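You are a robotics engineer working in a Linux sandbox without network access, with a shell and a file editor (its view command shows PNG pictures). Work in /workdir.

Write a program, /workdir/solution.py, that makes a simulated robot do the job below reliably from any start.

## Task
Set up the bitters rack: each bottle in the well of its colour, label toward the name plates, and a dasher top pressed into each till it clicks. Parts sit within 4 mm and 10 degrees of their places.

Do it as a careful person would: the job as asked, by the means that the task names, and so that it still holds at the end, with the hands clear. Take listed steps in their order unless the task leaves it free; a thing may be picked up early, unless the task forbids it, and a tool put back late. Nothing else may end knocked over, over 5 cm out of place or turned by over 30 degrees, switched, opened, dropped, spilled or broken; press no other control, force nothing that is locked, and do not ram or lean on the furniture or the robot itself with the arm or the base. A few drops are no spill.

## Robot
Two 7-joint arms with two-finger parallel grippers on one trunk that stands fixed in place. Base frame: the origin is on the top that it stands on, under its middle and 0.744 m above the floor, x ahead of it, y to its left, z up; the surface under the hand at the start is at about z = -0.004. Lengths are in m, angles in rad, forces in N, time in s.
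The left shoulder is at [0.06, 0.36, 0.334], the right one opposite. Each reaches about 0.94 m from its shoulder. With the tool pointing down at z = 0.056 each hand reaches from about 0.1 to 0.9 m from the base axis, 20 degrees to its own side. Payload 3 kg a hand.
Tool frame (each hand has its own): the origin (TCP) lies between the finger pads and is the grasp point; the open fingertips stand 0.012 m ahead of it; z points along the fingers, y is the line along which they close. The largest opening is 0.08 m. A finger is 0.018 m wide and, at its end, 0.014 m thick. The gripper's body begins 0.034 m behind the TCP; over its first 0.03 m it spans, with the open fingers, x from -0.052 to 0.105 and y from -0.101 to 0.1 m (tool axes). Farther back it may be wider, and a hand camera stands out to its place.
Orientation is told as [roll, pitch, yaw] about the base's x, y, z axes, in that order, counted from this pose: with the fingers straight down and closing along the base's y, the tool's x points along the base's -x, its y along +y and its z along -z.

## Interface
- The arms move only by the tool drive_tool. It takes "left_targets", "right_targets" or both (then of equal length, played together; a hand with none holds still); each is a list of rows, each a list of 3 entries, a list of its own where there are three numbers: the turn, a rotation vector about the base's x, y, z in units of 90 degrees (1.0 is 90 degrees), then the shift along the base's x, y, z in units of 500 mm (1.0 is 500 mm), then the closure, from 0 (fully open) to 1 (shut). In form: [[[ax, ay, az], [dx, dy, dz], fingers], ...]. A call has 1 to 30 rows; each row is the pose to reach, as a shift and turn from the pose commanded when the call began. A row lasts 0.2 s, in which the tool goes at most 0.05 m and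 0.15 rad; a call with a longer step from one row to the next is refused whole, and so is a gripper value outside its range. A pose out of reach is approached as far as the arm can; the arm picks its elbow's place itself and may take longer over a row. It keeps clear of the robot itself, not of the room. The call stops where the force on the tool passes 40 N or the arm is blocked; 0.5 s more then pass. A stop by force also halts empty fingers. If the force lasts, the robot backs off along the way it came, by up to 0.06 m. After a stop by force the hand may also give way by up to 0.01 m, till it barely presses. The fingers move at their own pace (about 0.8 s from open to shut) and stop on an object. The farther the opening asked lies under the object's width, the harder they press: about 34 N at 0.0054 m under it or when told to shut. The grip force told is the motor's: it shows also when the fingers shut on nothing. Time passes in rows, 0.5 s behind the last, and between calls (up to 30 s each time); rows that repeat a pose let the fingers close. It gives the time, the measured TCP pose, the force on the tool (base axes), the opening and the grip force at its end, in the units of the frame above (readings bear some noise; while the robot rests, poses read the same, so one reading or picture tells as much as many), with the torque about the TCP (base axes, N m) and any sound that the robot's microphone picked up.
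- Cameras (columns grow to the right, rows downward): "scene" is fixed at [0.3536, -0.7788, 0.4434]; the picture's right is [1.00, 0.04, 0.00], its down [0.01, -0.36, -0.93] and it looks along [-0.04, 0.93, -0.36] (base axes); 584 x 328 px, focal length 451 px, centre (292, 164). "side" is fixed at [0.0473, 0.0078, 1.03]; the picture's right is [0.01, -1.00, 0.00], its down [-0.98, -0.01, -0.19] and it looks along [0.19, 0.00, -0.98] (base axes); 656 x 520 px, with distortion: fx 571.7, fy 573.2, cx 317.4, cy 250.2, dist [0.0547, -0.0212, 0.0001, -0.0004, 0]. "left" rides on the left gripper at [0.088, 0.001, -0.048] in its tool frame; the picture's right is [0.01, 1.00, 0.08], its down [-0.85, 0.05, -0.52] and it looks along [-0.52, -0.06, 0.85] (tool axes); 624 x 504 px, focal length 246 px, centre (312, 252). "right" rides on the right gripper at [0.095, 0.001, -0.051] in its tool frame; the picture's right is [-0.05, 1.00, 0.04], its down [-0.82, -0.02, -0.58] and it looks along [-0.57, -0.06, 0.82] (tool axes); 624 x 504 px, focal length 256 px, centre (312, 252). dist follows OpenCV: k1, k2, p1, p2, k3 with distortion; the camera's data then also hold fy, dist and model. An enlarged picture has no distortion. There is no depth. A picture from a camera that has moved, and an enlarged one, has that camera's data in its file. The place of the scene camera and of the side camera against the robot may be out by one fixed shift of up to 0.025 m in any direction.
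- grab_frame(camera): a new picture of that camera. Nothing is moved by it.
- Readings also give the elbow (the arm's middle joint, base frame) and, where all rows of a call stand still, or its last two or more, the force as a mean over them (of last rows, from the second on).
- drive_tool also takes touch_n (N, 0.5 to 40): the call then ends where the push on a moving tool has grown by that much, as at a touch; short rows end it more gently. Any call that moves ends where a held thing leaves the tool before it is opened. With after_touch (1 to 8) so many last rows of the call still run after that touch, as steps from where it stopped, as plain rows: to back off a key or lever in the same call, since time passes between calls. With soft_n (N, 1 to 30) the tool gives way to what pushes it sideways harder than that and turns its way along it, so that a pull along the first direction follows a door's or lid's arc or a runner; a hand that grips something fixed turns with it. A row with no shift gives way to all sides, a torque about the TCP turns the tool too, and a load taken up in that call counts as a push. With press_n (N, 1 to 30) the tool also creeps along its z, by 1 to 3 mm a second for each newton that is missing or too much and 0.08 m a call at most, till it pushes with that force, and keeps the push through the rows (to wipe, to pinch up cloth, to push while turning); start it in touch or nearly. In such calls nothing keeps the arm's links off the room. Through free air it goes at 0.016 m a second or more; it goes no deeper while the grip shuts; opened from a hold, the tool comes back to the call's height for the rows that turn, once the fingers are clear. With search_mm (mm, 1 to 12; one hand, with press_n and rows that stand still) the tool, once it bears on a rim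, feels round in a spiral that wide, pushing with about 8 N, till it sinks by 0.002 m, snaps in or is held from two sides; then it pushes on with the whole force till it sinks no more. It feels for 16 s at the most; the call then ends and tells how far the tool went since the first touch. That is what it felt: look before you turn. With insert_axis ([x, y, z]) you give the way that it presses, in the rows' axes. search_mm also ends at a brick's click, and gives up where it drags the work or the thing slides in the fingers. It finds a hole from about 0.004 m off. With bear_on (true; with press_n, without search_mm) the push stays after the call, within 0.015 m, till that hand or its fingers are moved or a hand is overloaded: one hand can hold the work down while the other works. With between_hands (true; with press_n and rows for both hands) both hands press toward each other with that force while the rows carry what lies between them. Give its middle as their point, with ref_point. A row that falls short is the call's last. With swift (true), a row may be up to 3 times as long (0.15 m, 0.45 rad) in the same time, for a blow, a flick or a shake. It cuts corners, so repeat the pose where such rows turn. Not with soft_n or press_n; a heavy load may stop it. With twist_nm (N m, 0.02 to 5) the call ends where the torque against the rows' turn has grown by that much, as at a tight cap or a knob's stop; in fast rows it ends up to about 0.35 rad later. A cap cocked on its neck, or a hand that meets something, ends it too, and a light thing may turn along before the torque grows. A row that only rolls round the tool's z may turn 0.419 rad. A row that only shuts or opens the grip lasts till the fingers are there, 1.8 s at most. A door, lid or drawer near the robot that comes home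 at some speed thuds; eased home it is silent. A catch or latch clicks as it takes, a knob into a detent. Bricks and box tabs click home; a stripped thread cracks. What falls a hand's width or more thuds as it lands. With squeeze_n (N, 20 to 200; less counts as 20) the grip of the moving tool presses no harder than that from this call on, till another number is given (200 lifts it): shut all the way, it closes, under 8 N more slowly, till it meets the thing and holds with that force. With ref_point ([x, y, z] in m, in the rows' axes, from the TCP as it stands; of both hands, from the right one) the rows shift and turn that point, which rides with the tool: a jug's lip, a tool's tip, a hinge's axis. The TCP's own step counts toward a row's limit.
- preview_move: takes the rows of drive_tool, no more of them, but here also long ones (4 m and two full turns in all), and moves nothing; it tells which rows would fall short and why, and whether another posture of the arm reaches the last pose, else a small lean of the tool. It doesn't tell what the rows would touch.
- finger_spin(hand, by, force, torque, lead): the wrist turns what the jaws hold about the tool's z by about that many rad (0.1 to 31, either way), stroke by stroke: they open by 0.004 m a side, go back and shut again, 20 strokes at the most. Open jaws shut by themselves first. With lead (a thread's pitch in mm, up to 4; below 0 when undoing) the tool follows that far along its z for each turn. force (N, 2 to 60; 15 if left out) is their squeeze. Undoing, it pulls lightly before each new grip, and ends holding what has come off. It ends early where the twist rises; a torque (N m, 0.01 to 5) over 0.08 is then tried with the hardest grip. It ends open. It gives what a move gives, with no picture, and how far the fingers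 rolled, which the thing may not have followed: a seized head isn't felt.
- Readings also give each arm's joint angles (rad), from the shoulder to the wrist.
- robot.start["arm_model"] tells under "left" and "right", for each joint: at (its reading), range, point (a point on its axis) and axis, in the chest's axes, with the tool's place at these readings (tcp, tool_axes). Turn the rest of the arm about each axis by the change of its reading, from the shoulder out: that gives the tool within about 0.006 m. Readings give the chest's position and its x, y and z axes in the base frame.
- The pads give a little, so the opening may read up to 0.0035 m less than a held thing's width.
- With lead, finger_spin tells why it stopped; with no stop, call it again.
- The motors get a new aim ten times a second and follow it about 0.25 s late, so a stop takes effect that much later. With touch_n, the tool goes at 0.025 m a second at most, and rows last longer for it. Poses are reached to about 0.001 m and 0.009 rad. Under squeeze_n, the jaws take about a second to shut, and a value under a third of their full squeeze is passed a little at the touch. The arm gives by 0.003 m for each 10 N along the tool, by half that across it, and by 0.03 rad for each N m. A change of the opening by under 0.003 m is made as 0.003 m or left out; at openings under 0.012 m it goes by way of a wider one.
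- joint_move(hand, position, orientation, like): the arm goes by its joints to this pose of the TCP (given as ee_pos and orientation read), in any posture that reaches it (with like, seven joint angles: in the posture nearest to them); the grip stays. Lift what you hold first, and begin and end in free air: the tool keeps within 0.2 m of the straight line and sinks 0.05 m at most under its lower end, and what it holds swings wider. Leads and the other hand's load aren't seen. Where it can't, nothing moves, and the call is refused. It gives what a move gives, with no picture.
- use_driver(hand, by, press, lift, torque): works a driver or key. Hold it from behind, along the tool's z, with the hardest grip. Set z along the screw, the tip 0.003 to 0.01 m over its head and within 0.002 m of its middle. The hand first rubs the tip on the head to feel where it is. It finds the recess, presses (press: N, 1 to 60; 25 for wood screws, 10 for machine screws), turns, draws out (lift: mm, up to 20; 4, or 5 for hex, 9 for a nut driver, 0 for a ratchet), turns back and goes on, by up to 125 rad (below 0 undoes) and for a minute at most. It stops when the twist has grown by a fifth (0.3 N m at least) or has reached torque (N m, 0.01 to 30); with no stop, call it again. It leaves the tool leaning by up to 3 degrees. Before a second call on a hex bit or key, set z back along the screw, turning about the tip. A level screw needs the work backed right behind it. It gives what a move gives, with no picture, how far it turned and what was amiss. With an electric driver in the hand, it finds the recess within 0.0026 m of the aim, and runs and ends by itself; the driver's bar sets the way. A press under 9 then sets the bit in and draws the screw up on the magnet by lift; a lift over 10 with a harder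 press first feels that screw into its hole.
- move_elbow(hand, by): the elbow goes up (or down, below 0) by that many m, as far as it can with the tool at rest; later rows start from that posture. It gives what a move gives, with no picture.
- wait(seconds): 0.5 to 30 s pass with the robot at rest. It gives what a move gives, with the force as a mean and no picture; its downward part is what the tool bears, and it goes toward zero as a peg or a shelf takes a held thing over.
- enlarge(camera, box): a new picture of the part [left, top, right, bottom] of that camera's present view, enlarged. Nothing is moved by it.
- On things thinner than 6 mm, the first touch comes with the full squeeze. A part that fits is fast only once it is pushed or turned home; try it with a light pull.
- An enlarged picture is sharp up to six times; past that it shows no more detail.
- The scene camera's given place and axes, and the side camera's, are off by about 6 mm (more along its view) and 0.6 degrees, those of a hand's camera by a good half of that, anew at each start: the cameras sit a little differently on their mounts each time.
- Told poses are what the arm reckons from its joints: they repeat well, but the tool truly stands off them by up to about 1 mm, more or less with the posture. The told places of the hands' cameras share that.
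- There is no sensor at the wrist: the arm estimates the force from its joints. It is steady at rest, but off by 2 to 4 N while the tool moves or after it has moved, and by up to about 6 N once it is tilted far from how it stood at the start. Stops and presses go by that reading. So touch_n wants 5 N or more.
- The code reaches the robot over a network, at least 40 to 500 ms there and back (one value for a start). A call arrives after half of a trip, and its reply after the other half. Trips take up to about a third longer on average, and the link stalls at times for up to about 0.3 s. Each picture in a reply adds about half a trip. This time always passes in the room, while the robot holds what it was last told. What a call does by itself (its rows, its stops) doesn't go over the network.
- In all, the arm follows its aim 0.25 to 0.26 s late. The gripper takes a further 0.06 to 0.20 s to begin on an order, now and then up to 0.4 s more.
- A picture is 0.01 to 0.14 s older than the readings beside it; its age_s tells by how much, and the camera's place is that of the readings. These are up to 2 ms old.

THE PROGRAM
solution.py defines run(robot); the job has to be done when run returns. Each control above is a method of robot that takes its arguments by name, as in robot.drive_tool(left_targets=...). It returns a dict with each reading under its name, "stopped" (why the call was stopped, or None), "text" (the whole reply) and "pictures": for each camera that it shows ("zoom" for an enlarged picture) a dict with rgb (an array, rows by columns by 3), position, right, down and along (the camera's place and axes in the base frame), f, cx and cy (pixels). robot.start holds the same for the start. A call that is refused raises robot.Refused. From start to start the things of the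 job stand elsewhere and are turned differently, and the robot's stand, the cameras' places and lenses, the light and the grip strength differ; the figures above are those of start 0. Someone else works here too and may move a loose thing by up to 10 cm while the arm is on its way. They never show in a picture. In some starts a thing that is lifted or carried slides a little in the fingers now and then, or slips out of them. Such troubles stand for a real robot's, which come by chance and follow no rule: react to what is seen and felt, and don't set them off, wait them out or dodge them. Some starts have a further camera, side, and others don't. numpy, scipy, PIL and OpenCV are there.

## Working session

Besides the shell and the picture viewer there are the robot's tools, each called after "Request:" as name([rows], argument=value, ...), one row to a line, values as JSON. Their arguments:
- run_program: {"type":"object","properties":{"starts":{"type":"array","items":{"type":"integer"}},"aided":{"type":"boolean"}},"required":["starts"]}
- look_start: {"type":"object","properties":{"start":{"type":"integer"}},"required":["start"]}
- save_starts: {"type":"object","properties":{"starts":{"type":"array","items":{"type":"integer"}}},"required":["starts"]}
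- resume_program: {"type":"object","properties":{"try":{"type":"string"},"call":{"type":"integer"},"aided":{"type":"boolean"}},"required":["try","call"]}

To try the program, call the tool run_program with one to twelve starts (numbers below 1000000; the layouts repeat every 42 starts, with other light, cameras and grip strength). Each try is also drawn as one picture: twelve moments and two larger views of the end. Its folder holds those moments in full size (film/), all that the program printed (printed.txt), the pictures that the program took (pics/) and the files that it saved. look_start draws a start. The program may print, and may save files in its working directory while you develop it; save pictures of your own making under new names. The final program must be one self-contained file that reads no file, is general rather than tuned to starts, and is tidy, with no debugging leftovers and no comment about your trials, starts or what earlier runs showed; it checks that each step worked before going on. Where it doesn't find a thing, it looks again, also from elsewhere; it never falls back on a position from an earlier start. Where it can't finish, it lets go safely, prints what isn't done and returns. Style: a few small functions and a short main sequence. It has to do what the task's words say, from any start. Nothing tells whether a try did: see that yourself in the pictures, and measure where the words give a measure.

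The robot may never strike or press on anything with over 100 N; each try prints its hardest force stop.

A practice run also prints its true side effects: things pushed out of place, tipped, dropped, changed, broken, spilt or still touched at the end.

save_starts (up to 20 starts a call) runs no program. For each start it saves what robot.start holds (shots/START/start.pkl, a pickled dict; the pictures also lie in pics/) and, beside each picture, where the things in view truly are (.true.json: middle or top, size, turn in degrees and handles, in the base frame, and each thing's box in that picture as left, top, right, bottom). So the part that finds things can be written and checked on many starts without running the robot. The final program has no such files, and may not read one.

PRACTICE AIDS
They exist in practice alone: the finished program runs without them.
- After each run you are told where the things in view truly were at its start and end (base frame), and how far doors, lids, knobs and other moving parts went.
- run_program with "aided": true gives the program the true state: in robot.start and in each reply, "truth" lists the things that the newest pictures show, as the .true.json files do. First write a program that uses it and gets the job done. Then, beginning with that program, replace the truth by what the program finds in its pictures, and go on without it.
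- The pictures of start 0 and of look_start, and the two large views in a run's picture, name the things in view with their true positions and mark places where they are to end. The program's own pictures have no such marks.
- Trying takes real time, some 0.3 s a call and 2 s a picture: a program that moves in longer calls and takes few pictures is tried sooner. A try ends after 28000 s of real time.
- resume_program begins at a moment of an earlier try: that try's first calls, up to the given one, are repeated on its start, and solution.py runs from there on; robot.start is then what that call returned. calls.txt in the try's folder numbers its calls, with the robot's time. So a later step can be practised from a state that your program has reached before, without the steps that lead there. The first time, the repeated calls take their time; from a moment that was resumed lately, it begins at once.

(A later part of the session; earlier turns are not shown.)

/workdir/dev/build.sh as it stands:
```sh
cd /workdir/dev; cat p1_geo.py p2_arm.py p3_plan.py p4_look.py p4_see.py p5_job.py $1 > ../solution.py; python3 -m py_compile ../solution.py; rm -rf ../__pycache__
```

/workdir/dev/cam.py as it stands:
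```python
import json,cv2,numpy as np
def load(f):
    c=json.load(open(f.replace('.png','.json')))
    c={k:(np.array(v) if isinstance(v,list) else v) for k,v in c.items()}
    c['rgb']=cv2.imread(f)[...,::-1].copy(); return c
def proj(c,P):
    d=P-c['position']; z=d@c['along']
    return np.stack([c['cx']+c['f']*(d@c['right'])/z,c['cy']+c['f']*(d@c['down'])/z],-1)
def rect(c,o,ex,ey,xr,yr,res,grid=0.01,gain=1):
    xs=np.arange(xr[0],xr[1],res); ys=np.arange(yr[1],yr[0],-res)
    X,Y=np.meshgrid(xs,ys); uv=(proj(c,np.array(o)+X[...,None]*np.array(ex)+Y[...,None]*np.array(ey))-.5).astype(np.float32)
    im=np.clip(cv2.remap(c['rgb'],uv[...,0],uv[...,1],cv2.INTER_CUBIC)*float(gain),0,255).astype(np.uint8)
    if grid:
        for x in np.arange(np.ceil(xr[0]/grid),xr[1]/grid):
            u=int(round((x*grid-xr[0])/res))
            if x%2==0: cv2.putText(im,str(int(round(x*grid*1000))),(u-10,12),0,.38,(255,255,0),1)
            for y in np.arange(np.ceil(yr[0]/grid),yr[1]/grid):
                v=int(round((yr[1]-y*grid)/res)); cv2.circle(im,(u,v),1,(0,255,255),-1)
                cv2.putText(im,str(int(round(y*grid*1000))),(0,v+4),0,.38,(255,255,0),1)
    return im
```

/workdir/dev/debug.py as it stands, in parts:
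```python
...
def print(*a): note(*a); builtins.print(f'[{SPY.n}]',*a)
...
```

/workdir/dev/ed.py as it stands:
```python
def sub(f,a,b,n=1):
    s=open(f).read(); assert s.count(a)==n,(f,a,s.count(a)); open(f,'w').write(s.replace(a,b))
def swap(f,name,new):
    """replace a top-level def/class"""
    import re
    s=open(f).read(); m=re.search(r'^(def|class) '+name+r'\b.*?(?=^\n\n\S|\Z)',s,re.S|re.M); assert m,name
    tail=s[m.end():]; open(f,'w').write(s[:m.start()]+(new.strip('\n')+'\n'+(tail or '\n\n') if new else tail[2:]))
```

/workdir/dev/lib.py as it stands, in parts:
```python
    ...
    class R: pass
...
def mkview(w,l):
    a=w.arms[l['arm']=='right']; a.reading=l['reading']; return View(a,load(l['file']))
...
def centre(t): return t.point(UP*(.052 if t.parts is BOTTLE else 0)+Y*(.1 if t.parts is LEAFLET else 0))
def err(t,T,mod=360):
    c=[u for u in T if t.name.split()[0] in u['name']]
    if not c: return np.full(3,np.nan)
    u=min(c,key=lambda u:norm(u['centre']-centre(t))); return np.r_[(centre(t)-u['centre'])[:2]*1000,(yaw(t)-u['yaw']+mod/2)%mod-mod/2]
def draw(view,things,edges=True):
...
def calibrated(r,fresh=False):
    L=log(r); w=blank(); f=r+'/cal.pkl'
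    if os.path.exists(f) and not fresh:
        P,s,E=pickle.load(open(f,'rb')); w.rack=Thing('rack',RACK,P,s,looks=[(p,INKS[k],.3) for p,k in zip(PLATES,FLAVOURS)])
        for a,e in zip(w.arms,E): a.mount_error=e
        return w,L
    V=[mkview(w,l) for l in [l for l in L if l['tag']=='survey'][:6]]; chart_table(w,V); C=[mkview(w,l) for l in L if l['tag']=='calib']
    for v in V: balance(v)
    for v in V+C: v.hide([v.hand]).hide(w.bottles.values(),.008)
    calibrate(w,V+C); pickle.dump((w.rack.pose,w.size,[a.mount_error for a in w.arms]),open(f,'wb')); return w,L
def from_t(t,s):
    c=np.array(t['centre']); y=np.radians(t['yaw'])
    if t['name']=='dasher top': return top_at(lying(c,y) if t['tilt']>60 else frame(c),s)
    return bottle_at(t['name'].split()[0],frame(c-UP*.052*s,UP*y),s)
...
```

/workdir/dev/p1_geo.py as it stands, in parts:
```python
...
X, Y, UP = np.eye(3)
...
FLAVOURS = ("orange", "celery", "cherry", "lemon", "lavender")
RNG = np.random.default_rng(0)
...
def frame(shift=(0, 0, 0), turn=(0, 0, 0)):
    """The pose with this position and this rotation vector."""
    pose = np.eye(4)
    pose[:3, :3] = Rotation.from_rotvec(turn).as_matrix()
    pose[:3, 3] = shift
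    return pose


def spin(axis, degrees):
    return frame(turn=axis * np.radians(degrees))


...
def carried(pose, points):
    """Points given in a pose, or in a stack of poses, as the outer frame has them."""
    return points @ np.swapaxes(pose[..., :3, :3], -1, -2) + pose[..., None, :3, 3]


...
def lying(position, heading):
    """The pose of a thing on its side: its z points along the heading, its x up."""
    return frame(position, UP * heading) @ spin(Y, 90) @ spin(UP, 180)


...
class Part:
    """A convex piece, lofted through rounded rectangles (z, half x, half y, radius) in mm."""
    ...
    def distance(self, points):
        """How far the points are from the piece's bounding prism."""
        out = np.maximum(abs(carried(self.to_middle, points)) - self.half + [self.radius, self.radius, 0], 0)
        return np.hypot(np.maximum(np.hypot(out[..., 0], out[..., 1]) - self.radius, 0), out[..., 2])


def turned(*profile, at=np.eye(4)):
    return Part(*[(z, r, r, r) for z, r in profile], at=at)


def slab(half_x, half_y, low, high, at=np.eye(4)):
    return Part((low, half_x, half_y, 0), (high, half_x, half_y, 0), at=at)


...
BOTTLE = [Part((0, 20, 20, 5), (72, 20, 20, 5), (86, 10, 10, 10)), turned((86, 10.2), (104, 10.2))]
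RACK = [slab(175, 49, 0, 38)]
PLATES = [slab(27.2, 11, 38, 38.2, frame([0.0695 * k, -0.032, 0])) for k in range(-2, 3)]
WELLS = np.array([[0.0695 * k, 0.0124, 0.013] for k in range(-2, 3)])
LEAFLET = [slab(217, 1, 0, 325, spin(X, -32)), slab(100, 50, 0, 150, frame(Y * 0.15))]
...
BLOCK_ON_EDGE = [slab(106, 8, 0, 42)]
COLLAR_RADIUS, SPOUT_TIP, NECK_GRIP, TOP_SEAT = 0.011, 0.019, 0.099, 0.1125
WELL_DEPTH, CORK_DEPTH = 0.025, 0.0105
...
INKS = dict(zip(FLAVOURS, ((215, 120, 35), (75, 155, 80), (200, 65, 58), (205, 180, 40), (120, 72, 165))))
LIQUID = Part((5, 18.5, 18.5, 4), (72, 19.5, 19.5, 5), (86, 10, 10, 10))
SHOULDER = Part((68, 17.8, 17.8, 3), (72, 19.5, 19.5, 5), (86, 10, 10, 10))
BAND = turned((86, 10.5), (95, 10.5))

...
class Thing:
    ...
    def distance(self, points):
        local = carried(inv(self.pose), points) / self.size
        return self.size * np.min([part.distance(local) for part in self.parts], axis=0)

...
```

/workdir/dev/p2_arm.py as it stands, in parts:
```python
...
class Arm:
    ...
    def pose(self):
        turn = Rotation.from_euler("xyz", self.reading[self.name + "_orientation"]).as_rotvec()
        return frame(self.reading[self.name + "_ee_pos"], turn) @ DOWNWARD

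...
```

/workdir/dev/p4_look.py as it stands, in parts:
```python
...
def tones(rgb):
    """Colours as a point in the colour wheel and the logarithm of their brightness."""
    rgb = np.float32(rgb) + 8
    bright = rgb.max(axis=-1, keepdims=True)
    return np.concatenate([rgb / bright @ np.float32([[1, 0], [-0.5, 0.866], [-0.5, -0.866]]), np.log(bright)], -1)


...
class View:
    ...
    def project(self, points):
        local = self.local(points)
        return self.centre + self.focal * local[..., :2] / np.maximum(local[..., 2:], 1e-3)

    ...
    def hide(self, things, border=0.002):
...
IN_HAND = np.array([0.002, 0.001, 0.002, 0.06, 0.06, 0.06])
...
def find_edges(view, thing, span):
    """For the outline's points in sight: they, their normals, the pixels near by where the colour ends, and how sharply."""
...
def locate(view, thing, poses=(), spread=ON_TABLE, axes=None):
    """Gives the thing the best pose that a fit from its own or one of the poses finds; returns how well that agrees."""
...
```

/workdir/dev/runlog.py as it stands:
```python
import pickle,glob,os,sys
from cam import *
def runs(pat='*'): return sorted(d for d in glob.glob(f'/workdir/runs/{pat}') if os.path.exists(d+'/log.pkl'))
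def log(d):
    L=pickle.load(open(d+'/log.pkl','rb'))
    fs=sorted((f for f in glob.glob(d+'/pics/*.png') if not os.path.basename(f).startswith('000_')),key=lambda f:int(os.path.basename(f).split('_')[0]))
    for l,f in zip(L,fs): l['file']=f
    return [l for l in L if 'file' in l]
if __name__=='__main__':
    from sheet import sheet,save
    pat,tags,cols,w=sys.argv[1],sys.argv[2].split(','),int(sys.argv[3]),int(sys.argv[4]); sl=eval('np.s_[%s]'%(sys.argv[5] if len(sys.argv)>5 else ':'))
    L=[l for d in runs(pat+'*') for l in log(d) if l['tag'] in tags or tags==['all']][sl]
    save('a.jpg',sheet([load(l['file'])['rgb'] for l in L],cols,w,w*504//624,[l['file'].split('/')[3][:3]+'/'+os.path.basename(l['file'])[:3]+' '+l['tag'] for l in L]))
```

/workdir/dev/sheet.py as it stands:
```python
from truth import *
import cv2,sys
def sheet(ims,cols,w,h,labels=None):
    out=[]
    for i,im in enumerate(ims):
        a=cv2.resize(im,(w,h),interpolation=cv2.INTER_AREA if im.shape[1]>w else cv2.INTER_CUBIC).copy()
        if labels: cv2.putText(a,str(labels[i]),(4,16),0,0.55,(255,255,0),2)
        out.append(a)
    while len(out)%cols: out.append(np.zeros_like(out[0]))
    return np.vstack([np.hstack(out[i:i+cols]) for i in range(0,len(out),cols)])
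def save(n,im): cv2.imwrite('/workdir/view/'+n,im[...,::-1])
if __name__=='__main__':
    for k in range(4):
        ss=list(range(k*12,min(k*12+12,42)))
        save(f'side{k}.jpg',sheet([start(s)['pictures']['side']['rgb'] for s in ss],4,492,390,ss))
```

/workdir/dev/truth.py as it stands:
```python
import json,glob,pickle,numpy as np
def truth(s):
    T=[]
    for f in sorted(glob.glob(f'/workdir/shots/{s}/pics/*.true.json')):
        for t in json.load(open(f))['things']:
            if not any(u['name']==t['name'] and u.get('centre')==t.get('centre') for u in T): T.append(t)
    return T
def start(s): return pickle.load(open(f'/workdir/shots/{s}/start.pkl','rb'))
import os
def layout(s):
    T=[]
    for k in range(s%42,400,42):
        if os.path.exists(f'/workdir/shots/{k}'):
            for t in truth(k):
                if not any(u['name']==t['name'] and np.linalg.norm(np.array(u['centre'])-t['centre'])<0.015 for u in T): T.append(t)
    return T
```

```bash
cd /workdir/runs; cat 015_start5/calls.txt | sed -n 100,113p | cut -c1-250; for s in 0 1 2 4 5 6 7 8 9 10 11 12; do grep -h "calibrate" 015_start$s/events.txt | cut -c1-200; done
```

```text
100 260.7 s joint_move
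101 263.3 s joint_move
102 265.9 s joint_move
103 266.1 s enlarge
104 270.0 s drive_tool
105 272.4 s joint_move
106 272.7 s enlarge
107 273.9 s drive_tool
108 276.5 s drive_tool
109 277.8 s drive_tool
110 279.4 s drive_tool
111 281.1 s joint_move
112 283.7 s drive_tool
113 288.5 s joint_move
[43] calibrate [[-4.1, 1.6, -3.4, 6.2, 8.4, -4.2], [1.7, -1.2, -1.5, -1.7, -1.1, 2.3], array([ 0.4024, -0.0174, -0.0028]), np.float64(0.9964)]
[41] calibrate [[1.9, 1.3, 1.3, 2.1, 1.2, 3.1], [4.4, 0.9, 4.0, -0.7, -2.5, 1.6], array([ 0.388 ,  0.1449, -0.0053]), np.float64(1.0248)]
[45] calibrate [[2.1, 0.6, -7.6, 4.5, 5.7, 0.3], [-0.3, 3.8, -1.8, 5.7, 1.5, -0.7], array([ 0.4782,  0.0558, -0.0076]), np.float64(0.9682)]
[39] calibrate [[-2.8, 5.1, -4.9, -5.0, 1.4, 3.5], [1.6, -1.6, 0.3, -0.3, -7.7, -0.0], array([ 0.3999, -0.0629, -0.0042]), np.float64(0.9666)]
[40] calibrate [[1.2, -0.6, -0.1, 3.7, -1.0, 6.4], [3.1, -1.7, 1.1, -5.1, -0.6, 1.7], array([ 0.3924, -0.133 , -0.0024]), np.float64(0.9955)]
[39] calibrate [[2.7, -0.5, -6.1, -5.3, 1.1, 0.1], [3.4, -2.9, -7.8, -4.1, 3.7, 0.7], array([ 0.4125,  0.0299, -0.0025]), np.float64(0.9666)]
[46] calibrate [[-1.0, -1.0, -2.6, -3.5, -2.9, 5.1], [-0.7, 1.9, -0.2, -2.9, -0.8, 3.9], array([ 0.4391,  0.1482, -0.005 ]), np.float64(1.0034)]
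[43] calibrate [[0.7, 1.9, 2.7, 3.7, 1.3, 0.6], [0.7, 1.6, -0.3, -1.3, -2.7, -1.6], array([ 0.4155,  0.1459, -0.0021]), np.float64(0.9719)]
[45] calibrate [[-1.1, 0.5, 0.6, 8.2, 1.9, 3.7], [-0.4, 6.8, -1.5, 2.7, 0.7, -2.8], array([ 0.4594,  0.1264, -0.0083]), np.float64(0.9705)]
[43] calibrate [[-7.3, 1.8, 3.9, 7.5, 0.5, 2.2], [1.4, 0.8, 9.0, -0.8, -4.3, -4.5], array([ 0.4152, -0.0902, -0.0032]), np.float64(1.0064)]
[43] calibrate [[-2.4, 0.8, 3.4, -1.3, -3.2, -0.3], [3.7, 2.8, 1.5, 1.8, 3.8, 3.9], array([ 0.3298, -0.0346, -0.0071]), np.float64(0.9667)]
[39] calibrate [[0.4, -2.9, 3.1, -3.8, -3.2, -0.5], [3.9, 0.2, 7.5, -1.3, -2.3, 3.7], array([ 0.3992,  0.087 , -0.0028]), np.float64(1.0267)]
```

```bash
cd /workdir/dev
cat > v1.py <<'E'
from lib import *
ims=[];lab=[]
def central(v,T,name): 
    c=[t for t in T if name in t['name']]
    return min(c,key=lambda t:norm(v.project(np.array([t['centre']]))[0]-np.array(v.rgb.shape[1::-1])/2)) if c else None
for r in runs(sys.argv[1]):
    w,L=calibrated(r)
    for l in [l for l in L if l['tag'] in sys.argv[2].split(',')][eval('np.s_[%s]'%sys.argv[3])]:
        v=mkview(w,l); u=central(v,l['truth'],l['name'].split()[0]); 
        if u is None: continue
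        t=from_t(u,w.size); ims.append(draw(v,[t],False)); lab.append(r[-7:]+' '+str(l['call']))
save('a.jpg',sheet(ims,3,624,504,lab))
E
OMP_NUM_THREADS=1 python3 v1.py 015_start0 bottle 0:6; grep -n "bottle" ../runs/015_start0/events.txt | head -24 | cut -c1-150
```

```text
9:[58] locate bottle orange bottle 0.66 [1.6 3.5 0. ] [0. 0. 5.]
10:[61] locate bottle orange bottle 0.61 [-2.8 -2.5  0. ] [0.  0.  2.9]
11:[61] plan orange bottle [ 0.323  0.337 -0.003] left [ 0.42 -0.19 -0.22  2.82 -0.3   1.01 -0.21]
12:[65] locate re_bottle orange bottle 0.59 [0.2 2.8 0. ] [ 0.   0.  -1.6]
15:[73] locate held_bottle orange bottle 0.61 [7.9 6.5 3.4] [ 5.2 -7.3  0.8]
18:[79] locate put_bottle orange bottle 0.52 [-0.4 -0.2  0. ] [ 0.  0. -0.]
19:[82] locate bottle celery bottle 0.67 [-0.6 -2.2  0. ] [  0.    0.  -24.9]
20:[84] locate bottle celery bottle 0.63 [-1.6  4.7  0. ] [ 0.   0.  -8.3]
21:[84] plan celery bottle [ 0.238 -0.254 -0.003] left [ 0.86  0.66  0.46  1.67 -0.13  1.08  0.75]
23:[89] locate re_bottle celery bottle 0.77 [ 0.2 -1.5  0. ] [0.  0.  1.8]
26:[97] locate held_bottle celery bottle 0.73 [ 0.4 -0.1  1.5] [ 1.2 -0.5 -0.1]
28:[102] locate put_bottle celery bottle 0.69 [-0.4 -0.8  0. ] [0. 0. 0.]
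29:[105] locate bottle cherry bottle 0.73 [ 2.5 -2.3  0. ] [0. 0. 8.]
30:[110] locate bottle cherry bottle 0.57 [-1.9 -2.8  0. ] [0.  0.  2.4]
31:[114] locate bottle cherry bottle 0.62 [1.  5.2 0. ] [ 0.   0.  -0.8]
32:[114] plan cherry bottle [ 0.102  0.08  -0.003] right [-0.07  0.76  1.47  2.5  -1.07  0.89 -2.41]
33:[121] locate re_bottle cherry bottle 0.65 [-2.   0.1  0. ] [ 0.   0.  -2.2]
36:[129] locate held_bottle cherry bottle 0.65 [-1.7 -0.7  0.3] [-1.   1.6 -0.8]
39:[135] locate put_bottle cherry bottle 0.57 [1.8 2.2 0. ] [ 0.   0.  -0.3]
40:[140] locate bottle lemon bottle 0.62 [-1.6  3.1  0. ] [ 0.   0.  24.4]
41:[143] locate bottle lemon bottle 0.57 [-2.5 -5.5  0. ] [0.  0.  0.3]
42:[143] plan lemon bottle [ 0.376  0.226 -0.003] right [ 0.68  0.64  0.45  1.74 -0.35  0.85 -0.45]
43:[149] locate re_bottle lemon bottle 0.63 [-0.1 -0.8  0. ] [0.  0.  3.8]
46:[159] locate held_bottle lemon bottle 0.57 [1.  1.6 1.3] [ 2.  -1.  -1.1]
```

View /workdir/view/a.jpg

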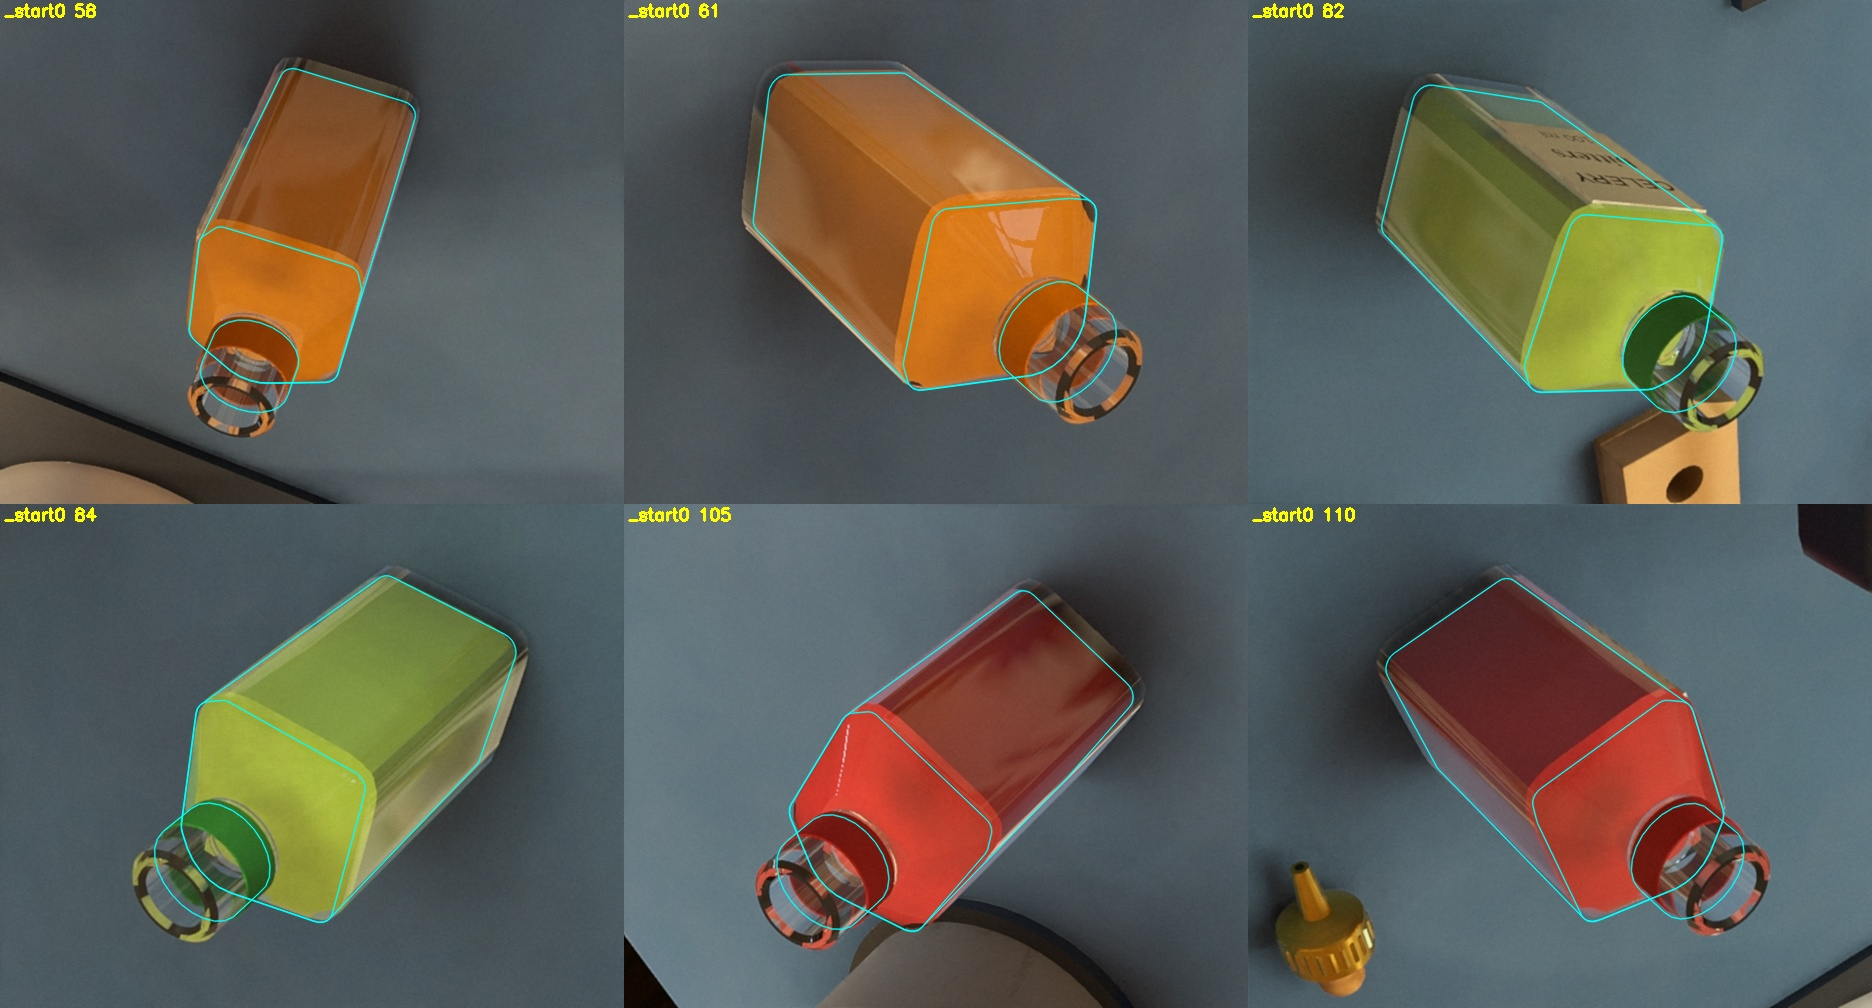

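```bash
cd /workdir/dev; cat >> lib.py <<'E'
def central(v,T,name,near=None):
    c=[t for t in T if name in t['name']]
    if near is not None: 
        c=[t for t in c if norm(t['centre']-near)<.04]; return min(c,key=lambda t:norm(t['centre']-near)) if c else None
    return min(c,key=lambda t:norm(v.project(np.array([t['centre']]))[0]-np.array(v.rgb.shape[1::-1])/2)) if c else None
def cases(pat,tags,most=4):
    """yield (run,world,log entry,view,truth) ; at most `most` views per thing and place"""
    for r in sum((runs(p+'*') for p in pat.split(',')),[]):
        w,L=calibrated(r); n={}
        for l in L:
            if l['tag'] not in tags.split(',') or not l['truth']: continue
            b='bottle' in l['name']; u=central(None,l['truth'],l['name'].split()[0] if b else 'dasher top',l['guess'][:3]@[0,0,.052*b,1])
            if u is None: continue
            k=(l['tag'],u['name'],tuple(np.round(u['centre'],2))); n[k]=n.get(k,0)+1
            if n[k]>most: continue
            v=mkview(w,l); t=from_t(u,w.size); eye=v.told[None,:3,3]
            others=[from_t(o,w.size) for o in l['truth'] if o is not u and ('bottle' in o['name'] or 'top' in o['name'])]
            v.others=[o for o in others if o.distance(eye)<t.distance(eye)]
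            yield r,w,l,v,u
E
cat > s1.py <<'E'
from lib import *
import lib
def shapes(p):
    L=Part((p[0],p[1],p[1],p[2]),(p[3],p[4],p[4],p[5]),(p[6],p[7],p[7],p[7])); S=Part((p[8],p[9],p[9],p[10]),(p[3],p[4],p[4],p[5]),(p[6],p[7],p[7],p[7])); B=turned((p[11],p[13]),(p[12],p[13])); return L,S,B
p=np.array([5,18.5,4,72,19.5,5,86,10,66,19,4,86,94,10.5]); p0=p.copy()
C=[]
for r,w,l,v,u in cases('01[45]','bottle,re_bottle',2):
    if u['tilt']>3: continue
    v.hide([v.hand]+v.others); v.tones=v.tones.astype(np.float16); v.rgb=None; v.arm=type('A',(),{'mount_error':v.arm.mount_error}); t=from_t(u,w.size); t.pose[2,3]=w.height; C.append((v,t))
print(len(C))
def sd(poly,px):
    a=poly; b=np.roll(poly,-1,0); n=(b-a)@[[0,-1],[1,0]]; n/=norm(n,axis=1,keepdims=True)+1e-9
    return (((px[:,None]-a)*n).sum(2)).max(1)
for span in (.004,.003,.003):
    S=shapes(p); E=[]
    for v,t in C:
        k=v.tones; v.tones=np.float32(k)
        for j in range(3):
            e=find_edges(v,replace(t,looks=[(S[j],*t.looks[j][1:])]),span); m=e[3]>.5
            M=inv(v.told@frame(*v.arm.mount_error))@t.pose@np.diag([t.size]*3+[1])
            E.append((j,M,(e[2][m][::2]-v.centre)/v.focal))
        v.tones=k
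    def res(q):
        S=shapes(q); R=[]
        for j,M,px in E:
            P=carried(M,S[j].points); x=P[:,:2]/P[:,2:]; h=cv2.convexHull(np.float32(x),returnPoints=False)[:,0]; R.append(sd(x[h],px)*P[:,2].mean()*1000)
        return np.r_[np.concatenate(R),(q-p0)*.5]
    s=least_squares(res,p,loss='cauchy',f_scale=.7,diff_step=3e-3,max_nfev=8); p=s.x; print(p.round(1),np.median(abs(s.fun)))
E
OMP_NUM_THREADS=1 python3 s1.py
```

```text
192
[ 4.8 19.8  6.7 69.1 20.3  7.7 90.5  7.2 66.  20.4  7.3 84.3 91.9 11.1] 0.5812586832176087
[ 5.1 20.1  7.3 69.2 20.3  7.6 91.8  6.5 65.9 20.4  7.2 84.1 91.7 11. ] 0.5598035639329417
[  5.2  20.1   7.4  69.1  20.3   7.8 100.6   0.2  66.   20.5   7.4  84.   91.7  11. ] 0.5723295650343643
```

```bash
cd /workdir/dev; python3 - <<'E'
from ed import *
sub('p1_geo.py','''LIQUID = Part((5, 18.5, 18.5, 4), (72, 19.5, 19.5, 5), (86, 10, 10, 10))
SHOULDER = Part((68, 17.8, 17.8, 3), (72, 19.5, 19.5, 5), (86, 10, 10, 10))
BAND = turned((86, 10.5), (95, 10.5))''','''LIQUID, SHOULDER = (Part((low, 20.2, 20.2, 7.4), (69, 20.2, 20.2, 7.4), (84, 11, 11, 11)) for low in (5, 66))
BAND = turned((84, 11), (91.7, 11))''')
E
cat > e2.py <<'E'
from lib import *
ims=[];R={};ink=[]
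for r,w,l,v,u in cases(sys.argv[1],sys.argv[2]):
    tag=l['tag']; t=from_t(u,w.size); j=frame(np.r_[RNG.normal(0,.003,2),0]); t0=time.time(); true=t.pose.copy()
    if 'bottle' in tag and u['tilt']>45: continue
    if tag in('bottle','top','re_bottle'): t.pose[2,3]=w.height+(.011*w.size if tag=='top' else 0)
    if not tag.startswith('held'): v.hide([v.hand]+v.others)
    if tag=='bottle':
        t.pose=j@t.pose@spin(UP,RNG.uniform(-15,15)); sc=locate(v,t,[t.pose@spin(UP,k) for k in (30,-30)])
    elif tag=='top': t.pose=j@t.pose; sc=locate(v,t,[lying(t.place,np.radians(k)) for k in range(0,360,45)])
    elif tag.startswith('held'):
        t.pose=l['guess']; P=v.arm.pose; sc=locate(v.hide([v.hand],0) if 'bottle' in tag else v,t,[P@spin(Y,k)@inv(P)@t.pose for k in (-7,7)],spread=IN_HAND,axes=P)
    else: t.pose=j@t.pose@spin(UP,RNG.normal(0,3)); sc=locate(v,t)
    e=np.r_[err(t,[u],90 if 'bottle' in tag else 360),(centre(t)[2]-u['centre'][2])*1000,np.degrees(np.arccos(min(1,t.pose[2,2])))-u['tilt'],sc,time.time()-t0]; R.setdefault(tag,[]).append(e)
    bad=max(abs(e[:2]).max()/2,abs(e[2])/3 if t.parts is BOTTLE else 0,.4/max(np.nan_to_num(sc),.1),abs(e[4])/2)
    ims.append((bad,draw(v,[t]),r[-7:]+' '+str(l['call'])+str(e[:6].round(1)))); ims=sorted(ims,key=lambda k:-k[0])[:8]
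for k,e in R.items(): print(k,len(e),'med|e|',np.nanmedian(np.abs(e),0),'p90',np.nanpercentile(np.abs(e),90,0)[:5],'max',np.nanmax(np.abs(e),0)[:5],'mean',np.nanmean(e,0)[:5],'minscore',np.sort(np.array(e)[:,5])[:5])
save('a.jpg',sheet([i[1] for i in ims],4,420,339,[i[2][4:] for i in ims]))
E
time OMP_NUM_THREADS=1 python3 e2.py 014,015 bottle,re_bottle
```

```text
bottle 139 med|e| [0.48 0.54 0.61 1.15 0.   0.77 0.17] p90 [1.35 1.52 2.05 1.78 0.  ] max [3.03 3.34 5.68 2.38 0.  ] mean [ 0.1   0.03 -0.06  1.1   0.  ] minscore [0.58 0.58 0.59 0.62 0.62]
re_bottle 72 med|e| [0.44 0.46 0.8  1.15 0.   0.71 0.05] p90 [1.01 0.96 1.56 1.78 0.  ] max [1.75 2.08 2.96 2.38 0.  ] mean [ 0.05 -0.1  -0.07  1.1   0.  ] minscore [0.53 0.55 0.56 0.57 0.6 ]
real	0m38.898s
user	0m38.635s
sys	0m0.224s
```

View /workdir/view/a.jpg

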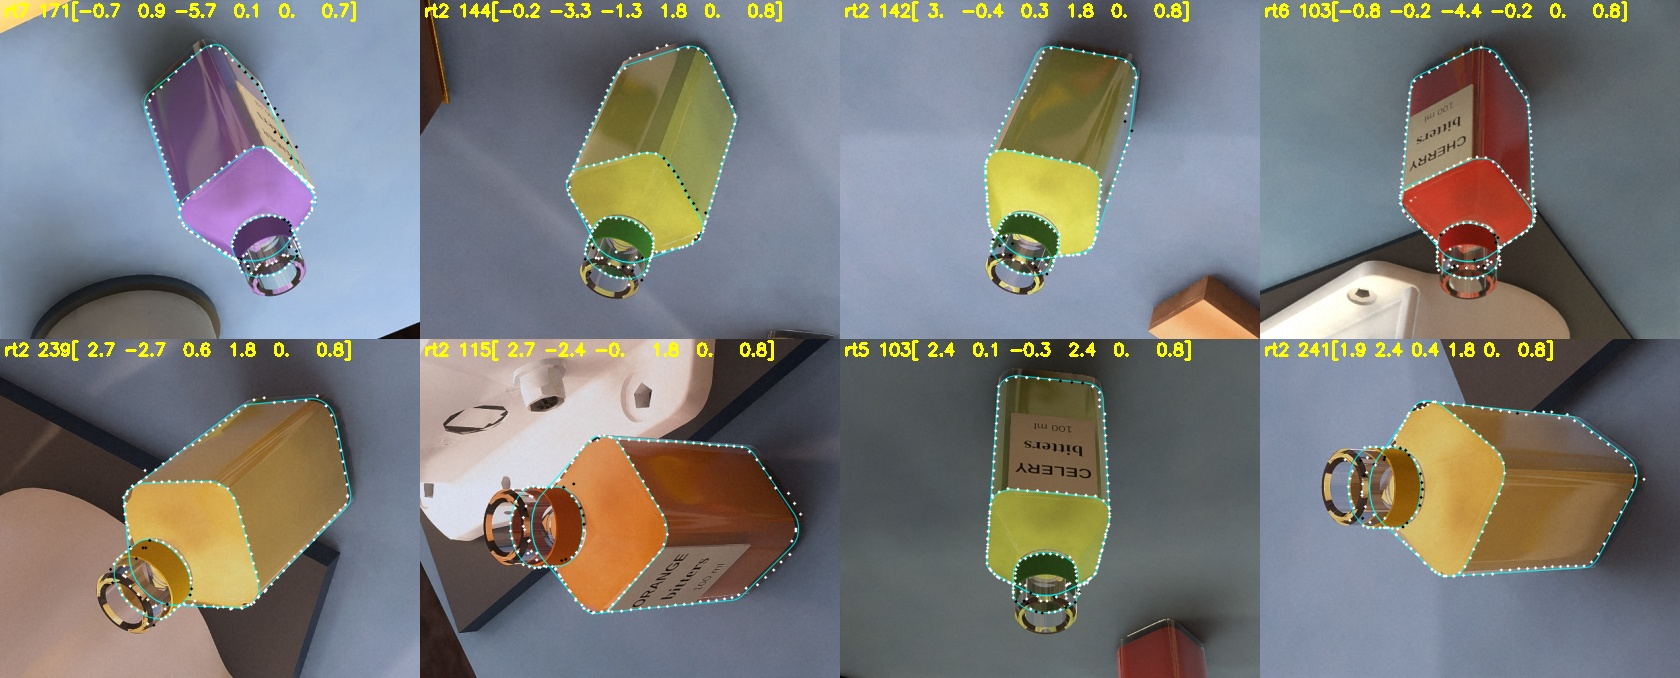

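```bash
cd /workdir/dev; cat > e3.py <<'E'
from lib import *
for r in sum((runs(p+'*') for p in sys.argv[1].split(',')),[]):
    w,L=calibrated(r,len(sys.argv)>2); T=sum((l['truth'] for l in L[:14]),[]); u=[u for u in T if 'rack' in u['name']][0]; b=[u for u in T if 'bottle' in u['name']][0]
    s=u['size'][0]/.35
    print(r[-7:],err(w.rack,T),'z %.1f %.1f'%((w.height-u['foot_top_z'][0])*1000,(w.height-b['centre'][2]+.052*s)*1000),'s %.4f'%(w.size/s),np.array(u['foot_top_z'])*1000,np.array(u['size'])/s*1000,np.array(b['size'])/s*1000,[(a.mount_error*1000).ravel().round(0).astype(int).tolist() for a in w.arms])
E
OMP_NUM_THREADS=1 python3 e3.py 014,015; python3 runlog.py 015_start2 calib 4 420
```

```text
_start3 [ 0.58 -0.68 -0.18] z 0.5 1.2 s 0.9986 [-4. 34.] [350.   100.57  38.22] [ 40.23  40.23 103.59] [[1, 0, -2, 0, -1, -6], [-1, 0, 0, 2, 0, -2]]
_start0 [-0.59  0.64 -0.33] z 1.2 1.1 s 0.9992 [-4. 35.] [350.   100.29  38.11] [ 40.11  40.11 104.3 ] [[-4, 2, -3, 6, 8, -4], [2, -1, -2, -2, -1, 2]]
_start1 [ 1.02 -0.05  0.29] z 0.7 1.2 s 0.9963 [-6. 33.] [350.   100.14  38.89] [ 39.86  39.86 104.03] [[2, 1, 1, 2, 1, 3], [4, 1, 4, -1, -2, 2]]
start10 [ 0.23 -1.23 -0.21] z 0.8 1.3 s 0.9979 [-4. 35.] [350.   100.14  38.67] [ 40.65  40.65 104.11] [[-7, 2, 4, 8, 0, 2], [1, 1, 9, -1, -4, -5]]
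start11 [-0.18 -0.57 -0.22] z 0.9 1.3 s 0.9980 [-8. 29.] [350.   100.15  38.2 ] [ 40.27  40.27 104.28] [[-2, 1, 3, -1, -3, 0], [4, 3, 1, 2, 4, 4]]
start12 [ 0.2  -0.02 -0.09] z 1.2 1.7 s 0.9982 [-4. 35.] [350.   100.14  38.89] [ 40.83  40.83 104.03] [[0, -3, 3, -4, -3, -1], [4, 0, 7, -1, -2, 4]]
_start2 [ 0.19 -0.18  0.43] z 1.4 1.8 s 0.9997 [-9. 28.] [350.   100.15  38.2 ] [ 40.27  40.27 103.24] [[2, 1, -8, 5, 6, 0], [0, 4, -2, 6, 1, -1]]
_start4 [-0.12  0.09  0.09] z 0.8 1.2 s 0.9980 [-5. 32.] [350.   100.15  38.2 ] [ 40.27  40.27 104.28] [[-3, 5, -5, -5, 1, 3], [2, -2, 0, 0, -8, 0]]
_start5 [-0.62 -0.01  0.12] z 1.6 2.6 s 0.9954 [-4. 34.] [350. 100.  38.] [ 40.  40. 104.] [[1, -1, 0, 4, -1, 6], [3, -2, 1, -5, -1, 2]]
_start6 [-0.45 -0.14  0.54] z 0.5 -0.1 s 0.9979 [-3. 35.] [350.   100.15  38.2 ] [ 40.27  40.27 104.28] [[3, -1, -6, -5, 1, 0], [3, -3, -8, -4, 4, 1]]
_start7 [0.14 0.2  0.37] z 1.0 0.6 s 0.9920 [-6. 33.] [350.    99.86  38.56] [ 40.54  40.54 103.81] [[-1, -1, -3, -4, -3, 5], [-1, 2, 0, -3, -1, 4]]
_start8 [ 0.53 -0.13  0.3 ] z 0.9 0.6 s 0.9975 [-3. 35.] [350.    99.56  37.98] [ 40.03  40.03 103.67] [[1, 2, 3, 4, 1, 1], [1, 2, 0, -1, -3, -2]]
_start9 [0.41 0.36 0.52] z 1.7 1.2 s 0.9990 [-10.  28.] [350.    99.85  38.09] [ 40.15  40.15 103.97] [[-1, 1, 1, 8, 2, 4], [0, 7, -2, 3, 1, -3]]
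```

View /workdir/view/a.jpg

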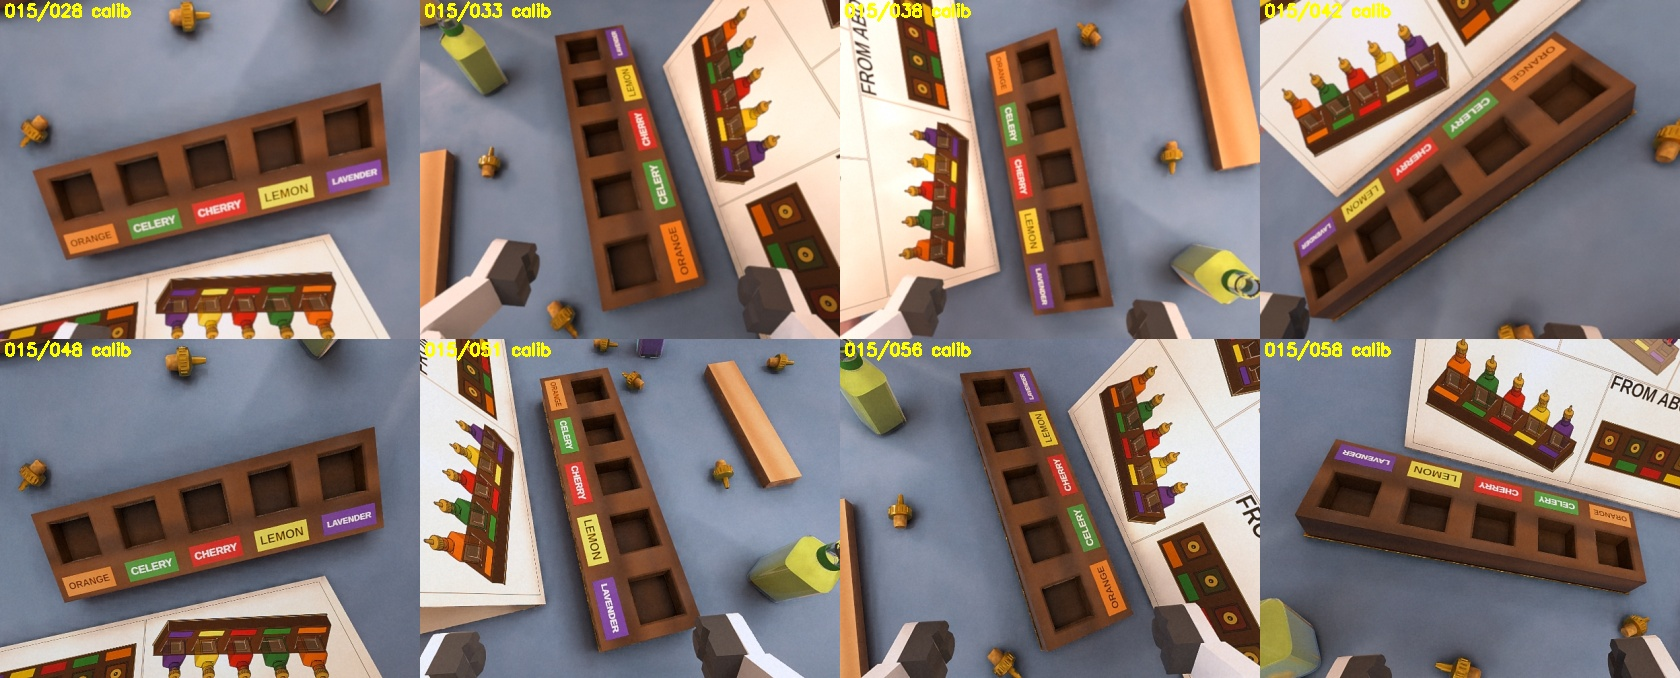

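```bash
cd /workdir/dev; python3 - <<'E'
from ed import *
sub('p1_geo.py','slab(27.2, 11, 38, 38.2, frame([0.0695 * k','slab(27.2, 11, 39.1, 39.3, frame([0.0694 * k')
sub('p1_geo.py','[[0.0695 * k, 0.0124','[[0.0694 * k, 0.0124')
E
OMP_NUM_THREADS=1 python3 e3.py 014,015 fresh | cut -c1-50; sed -i 's/^p=np.array(.*/p=np.array([5,20.2,7.4,69,20.2,7.4,84,11,66,20.2,7.4,84,91.7,11]); p0=p.copy()/; s/for span in (.004,.003,.003)/for span in (.003,.003)/' s1.py;  OMP_NUM_THREADS=1 python3 s1.py
cat > e4.py <<'E'
from lib import *
# where the bottles and tops truly end, in the calibrated rack's frame
B={k:[] for k in FLAVOURS};Z=[]
for r in runs('01[45]*'):
    w,L=calibrated(r); seen={}
    for l in L:
        for u in l['truth'] or []:
            if 'bottle' in u['name']: seen[u['name'].split()[0]]=u
            if 'top' in u['name'] and .105<u['centre'][2]<.14 and u['tilt']<4 and 'press' in l['tag']: Z.append(round((u['centre'][2]-w.height)/w.size*1000))
    for k,u in seen.items():
        p=carried(inv(w.rack.pose),np.array([u['centre']]))[0]/w.size*1000
        if abs(p[1]-12)<5 and p[2]>60: B[k].append(p)
for k in B: print(k,np.mean(B[k],0),np.std(B[k],0))
print(np.unique(Z,return_counts=True))
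E
OMP_NUM_THREADS=1 python3 e4.py
```

```text
_start3 [ 0.63 -0.69 -0.18] z -0.7 0.1 s 1.0000 [-
_start0 [-0.55  0.62 -0.33] z 0.1 -0.1 s 1.0005 [-
_start1 [ 1.06 -0.05  0.3 ] z -0.5 0.0 s 0.9976 [-
start10 [ 0.27 -1.24 -0.22] z -0.3 0.1 s 0.9990 [-
start11 [-0.21 -0.54 -0.22] z -0.2 0.2 s 0.9993 [-
start12 [ 0.24 -0.02 -0.08] z 0.0 0.5 s 0.9995 [-4
_start2 [ 0.15 -0.18  0.42] z 0.3 0.7 s 1.0010 [-9
_start4 [-0.09  0.1   0.09] z -0.3 0.1 s 0.9992 [-
_start5 [-0.66  0.    0.12] z 0.5 1.5 s 0.9968 [-4
_start6 [-0.41 -0.14  0.54] z -0.6 -1.3 s 0.9992 [
_start7 [0.1  0.2  0.36] z -0.2 -0.6 s 0.9933 [-6.
_start8 [ 0.49 -0.12  0.3 ] z -0.2 -0.6 s 0.9988 [
_start9 [0.45 0.36 0.52] z 0.6 0.1 s 1.0003 [-10. 
192
[ 6.2 20.1  7.3 70.7 20.2  7.2 95.8  1.1 67.  20.4  7.3 85.1 92.6 11. ] 0.5362282421264016
[ 6.2 20.   7.2 70.5 20.2  7.6 98.8 -0.  67.  20.4  7.2 85.1 92.7 11. ] 0.5554367038597152
orange [-138.69   13.25   65.52] [1.28 0.63 0.57]
celery [-69.37  13.17  65.59] [0.59 0.85 0.55]
cherry [-0.15 13.02 65.52] [0.66 0.6  0.57]
lemon [69.3  12.89 65.48] [0.86 0.68 0.58]
lavender [138.64  13.26  65.55] [0.64 0.69 0.59]
(array([125, 126, 127, 128]), array([123, 107,  54,  51]))
```

```bash
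cd /workdir/dev; python3 - <<'E'
from ed import *
sub('p1_geo.py','0.0124, 0.013]','0.013, 0.0135]')
sub('p1_geo.py','(69, 20.2, 20.2, 7.4), (84, 11, 11, 11)) for low in (5, 66))','(70.5, 20.2, 20.2, 7.4), (85, 11, 11, 11)) for low in (6.2, 67))')
sub('p1_geo.py','turned((84, 11), (91.7, 11))','turned((85, 11), (92.7, 11))')
sub('p1_geo.py','0.099, 0.1125','0.099, 0.1135')
E
time OMP_NUM_THREADS=1 python3 e2.py 014,015 held_bottle,put_bottle; grep -B6 "bottle did not go down" ../runs/015_start[48]/events.txt | cut -d/ -f3- | cut -c1-200 | grep -v "re_bottle\|put_rack"
```

```text
held_bottle 66 med|e| [0.61 0.82 0.97 1.14 0.94 0.65 0.18] p90 [1.9  1.65 2.81 2.72 2.28] max [ 3.27  4.48 10.13  4.66 11.88] mean [ 0.15 -0.19 -0.3   0.79  1.2 ] minscore [0.48 0.54 0.56 0.57 0.57]
put_bottle 62 med|e| [0.49 0.37 0.8  0.   0.   0.57 0.06] p90 [1.07 1.01 1.6  0.   0.  ] max [9.04 9.46 3.87 0.   0.  ] mean [-0.03  0.04  0.16 -0.    0.  ] minscore [0.27 0.34 0.36 0.45 0.45]
015_start4/events.txt-[62] plan orange bottle [ 0.136 -0.207 -0.004] left [ 0.53  0.48  0.84  2.27  0.38  0.38 -1.59]
015_start4/events.txt-[72] fetch orange l c4.0 w18.4 tilt 30
015_start4/events.txt-[77] locate held_bottle orange bottle 0.62 [ 0.2 -0.6 -0.2] [-0.4  1.3  1.3]
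015_start4/events.txt-[80] ! drive_tool left  {'ince the first touch': [-0.0001, -0.0003, -0.0008]}
015_start4/events.txt:[80] Looking again: the orange bottle did not go down all the way.
--
015_start4/events.txt-[125] plan orange bottle [ 0.132 -0.209 -0.004] left [ 0.44  0.54  0.93  2.29  0.21  0.33 -1.42]
015_start4/events.txt-[135] fetch orange l c4.4 w18.4 tilt 30
015_start4/events.txt-[139] locate held_bottle orange bottle 0.64 [ 0.4  0.  -0.5] [-0.3  0.9  1.1]
015_start4/events.txt-[142] ! drive_tool left  {'ince the first touch': [-0.0006, -0.001, -0.0005]}
015_start4/events.txt:[142] Looking again: the orange bottle did not go down all the way.
--
015_start4/events.txt-[188] plan orange bottle [ 0.129 -0.21  -0.004] left [ 0.52  0.5   0.87  2.29  0.33  0.32 -1.48]
015_start4/events.txt-[198] fetch orange l c4.6 w18.4 tilt 30
015_start4/events.txt-[203] locate held_bottle orange bottle 0.63 [ 1.1 -0.3 -0.7] [-0.4  0.4  0.4]
015_start4/events.txt-[206] ! drive_tool left  {'ince the first touch': [-0.0005, -0.0004, -0.0007]}
015_start4/events.txt:[206] Looking again: the orange bottle did not go down all the way.
--
015_start8/events.txt-[202] fetch lavend r c3.9 w19.2 tilt 15
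015_start8/events.txt-[202] REFUSED joint_move it found no way there; nothing moved [-0.46 -0.14  1.61  1.9   0.42  1.24 -1.62] [0.354, 0.536, 0.883, 2.173, -0.264, 0.597, -1.26]
015_start8/events.txt-[207] locate held_bottle lavender bottle 0.65 [-1.7  0.4 -0.7] [ 0.4  1.  -0.9]
015_start8/events.txt-[210] ! drive_tool right  {'ince the first touch': [-0.0036, -0.0013, -0.0018]}
015_start8/events.txt:[210] Looking again: the lavender bottle did not go down all the way.
real	0m23.650s
user	0m23.255s
sys	0m0.163s
```

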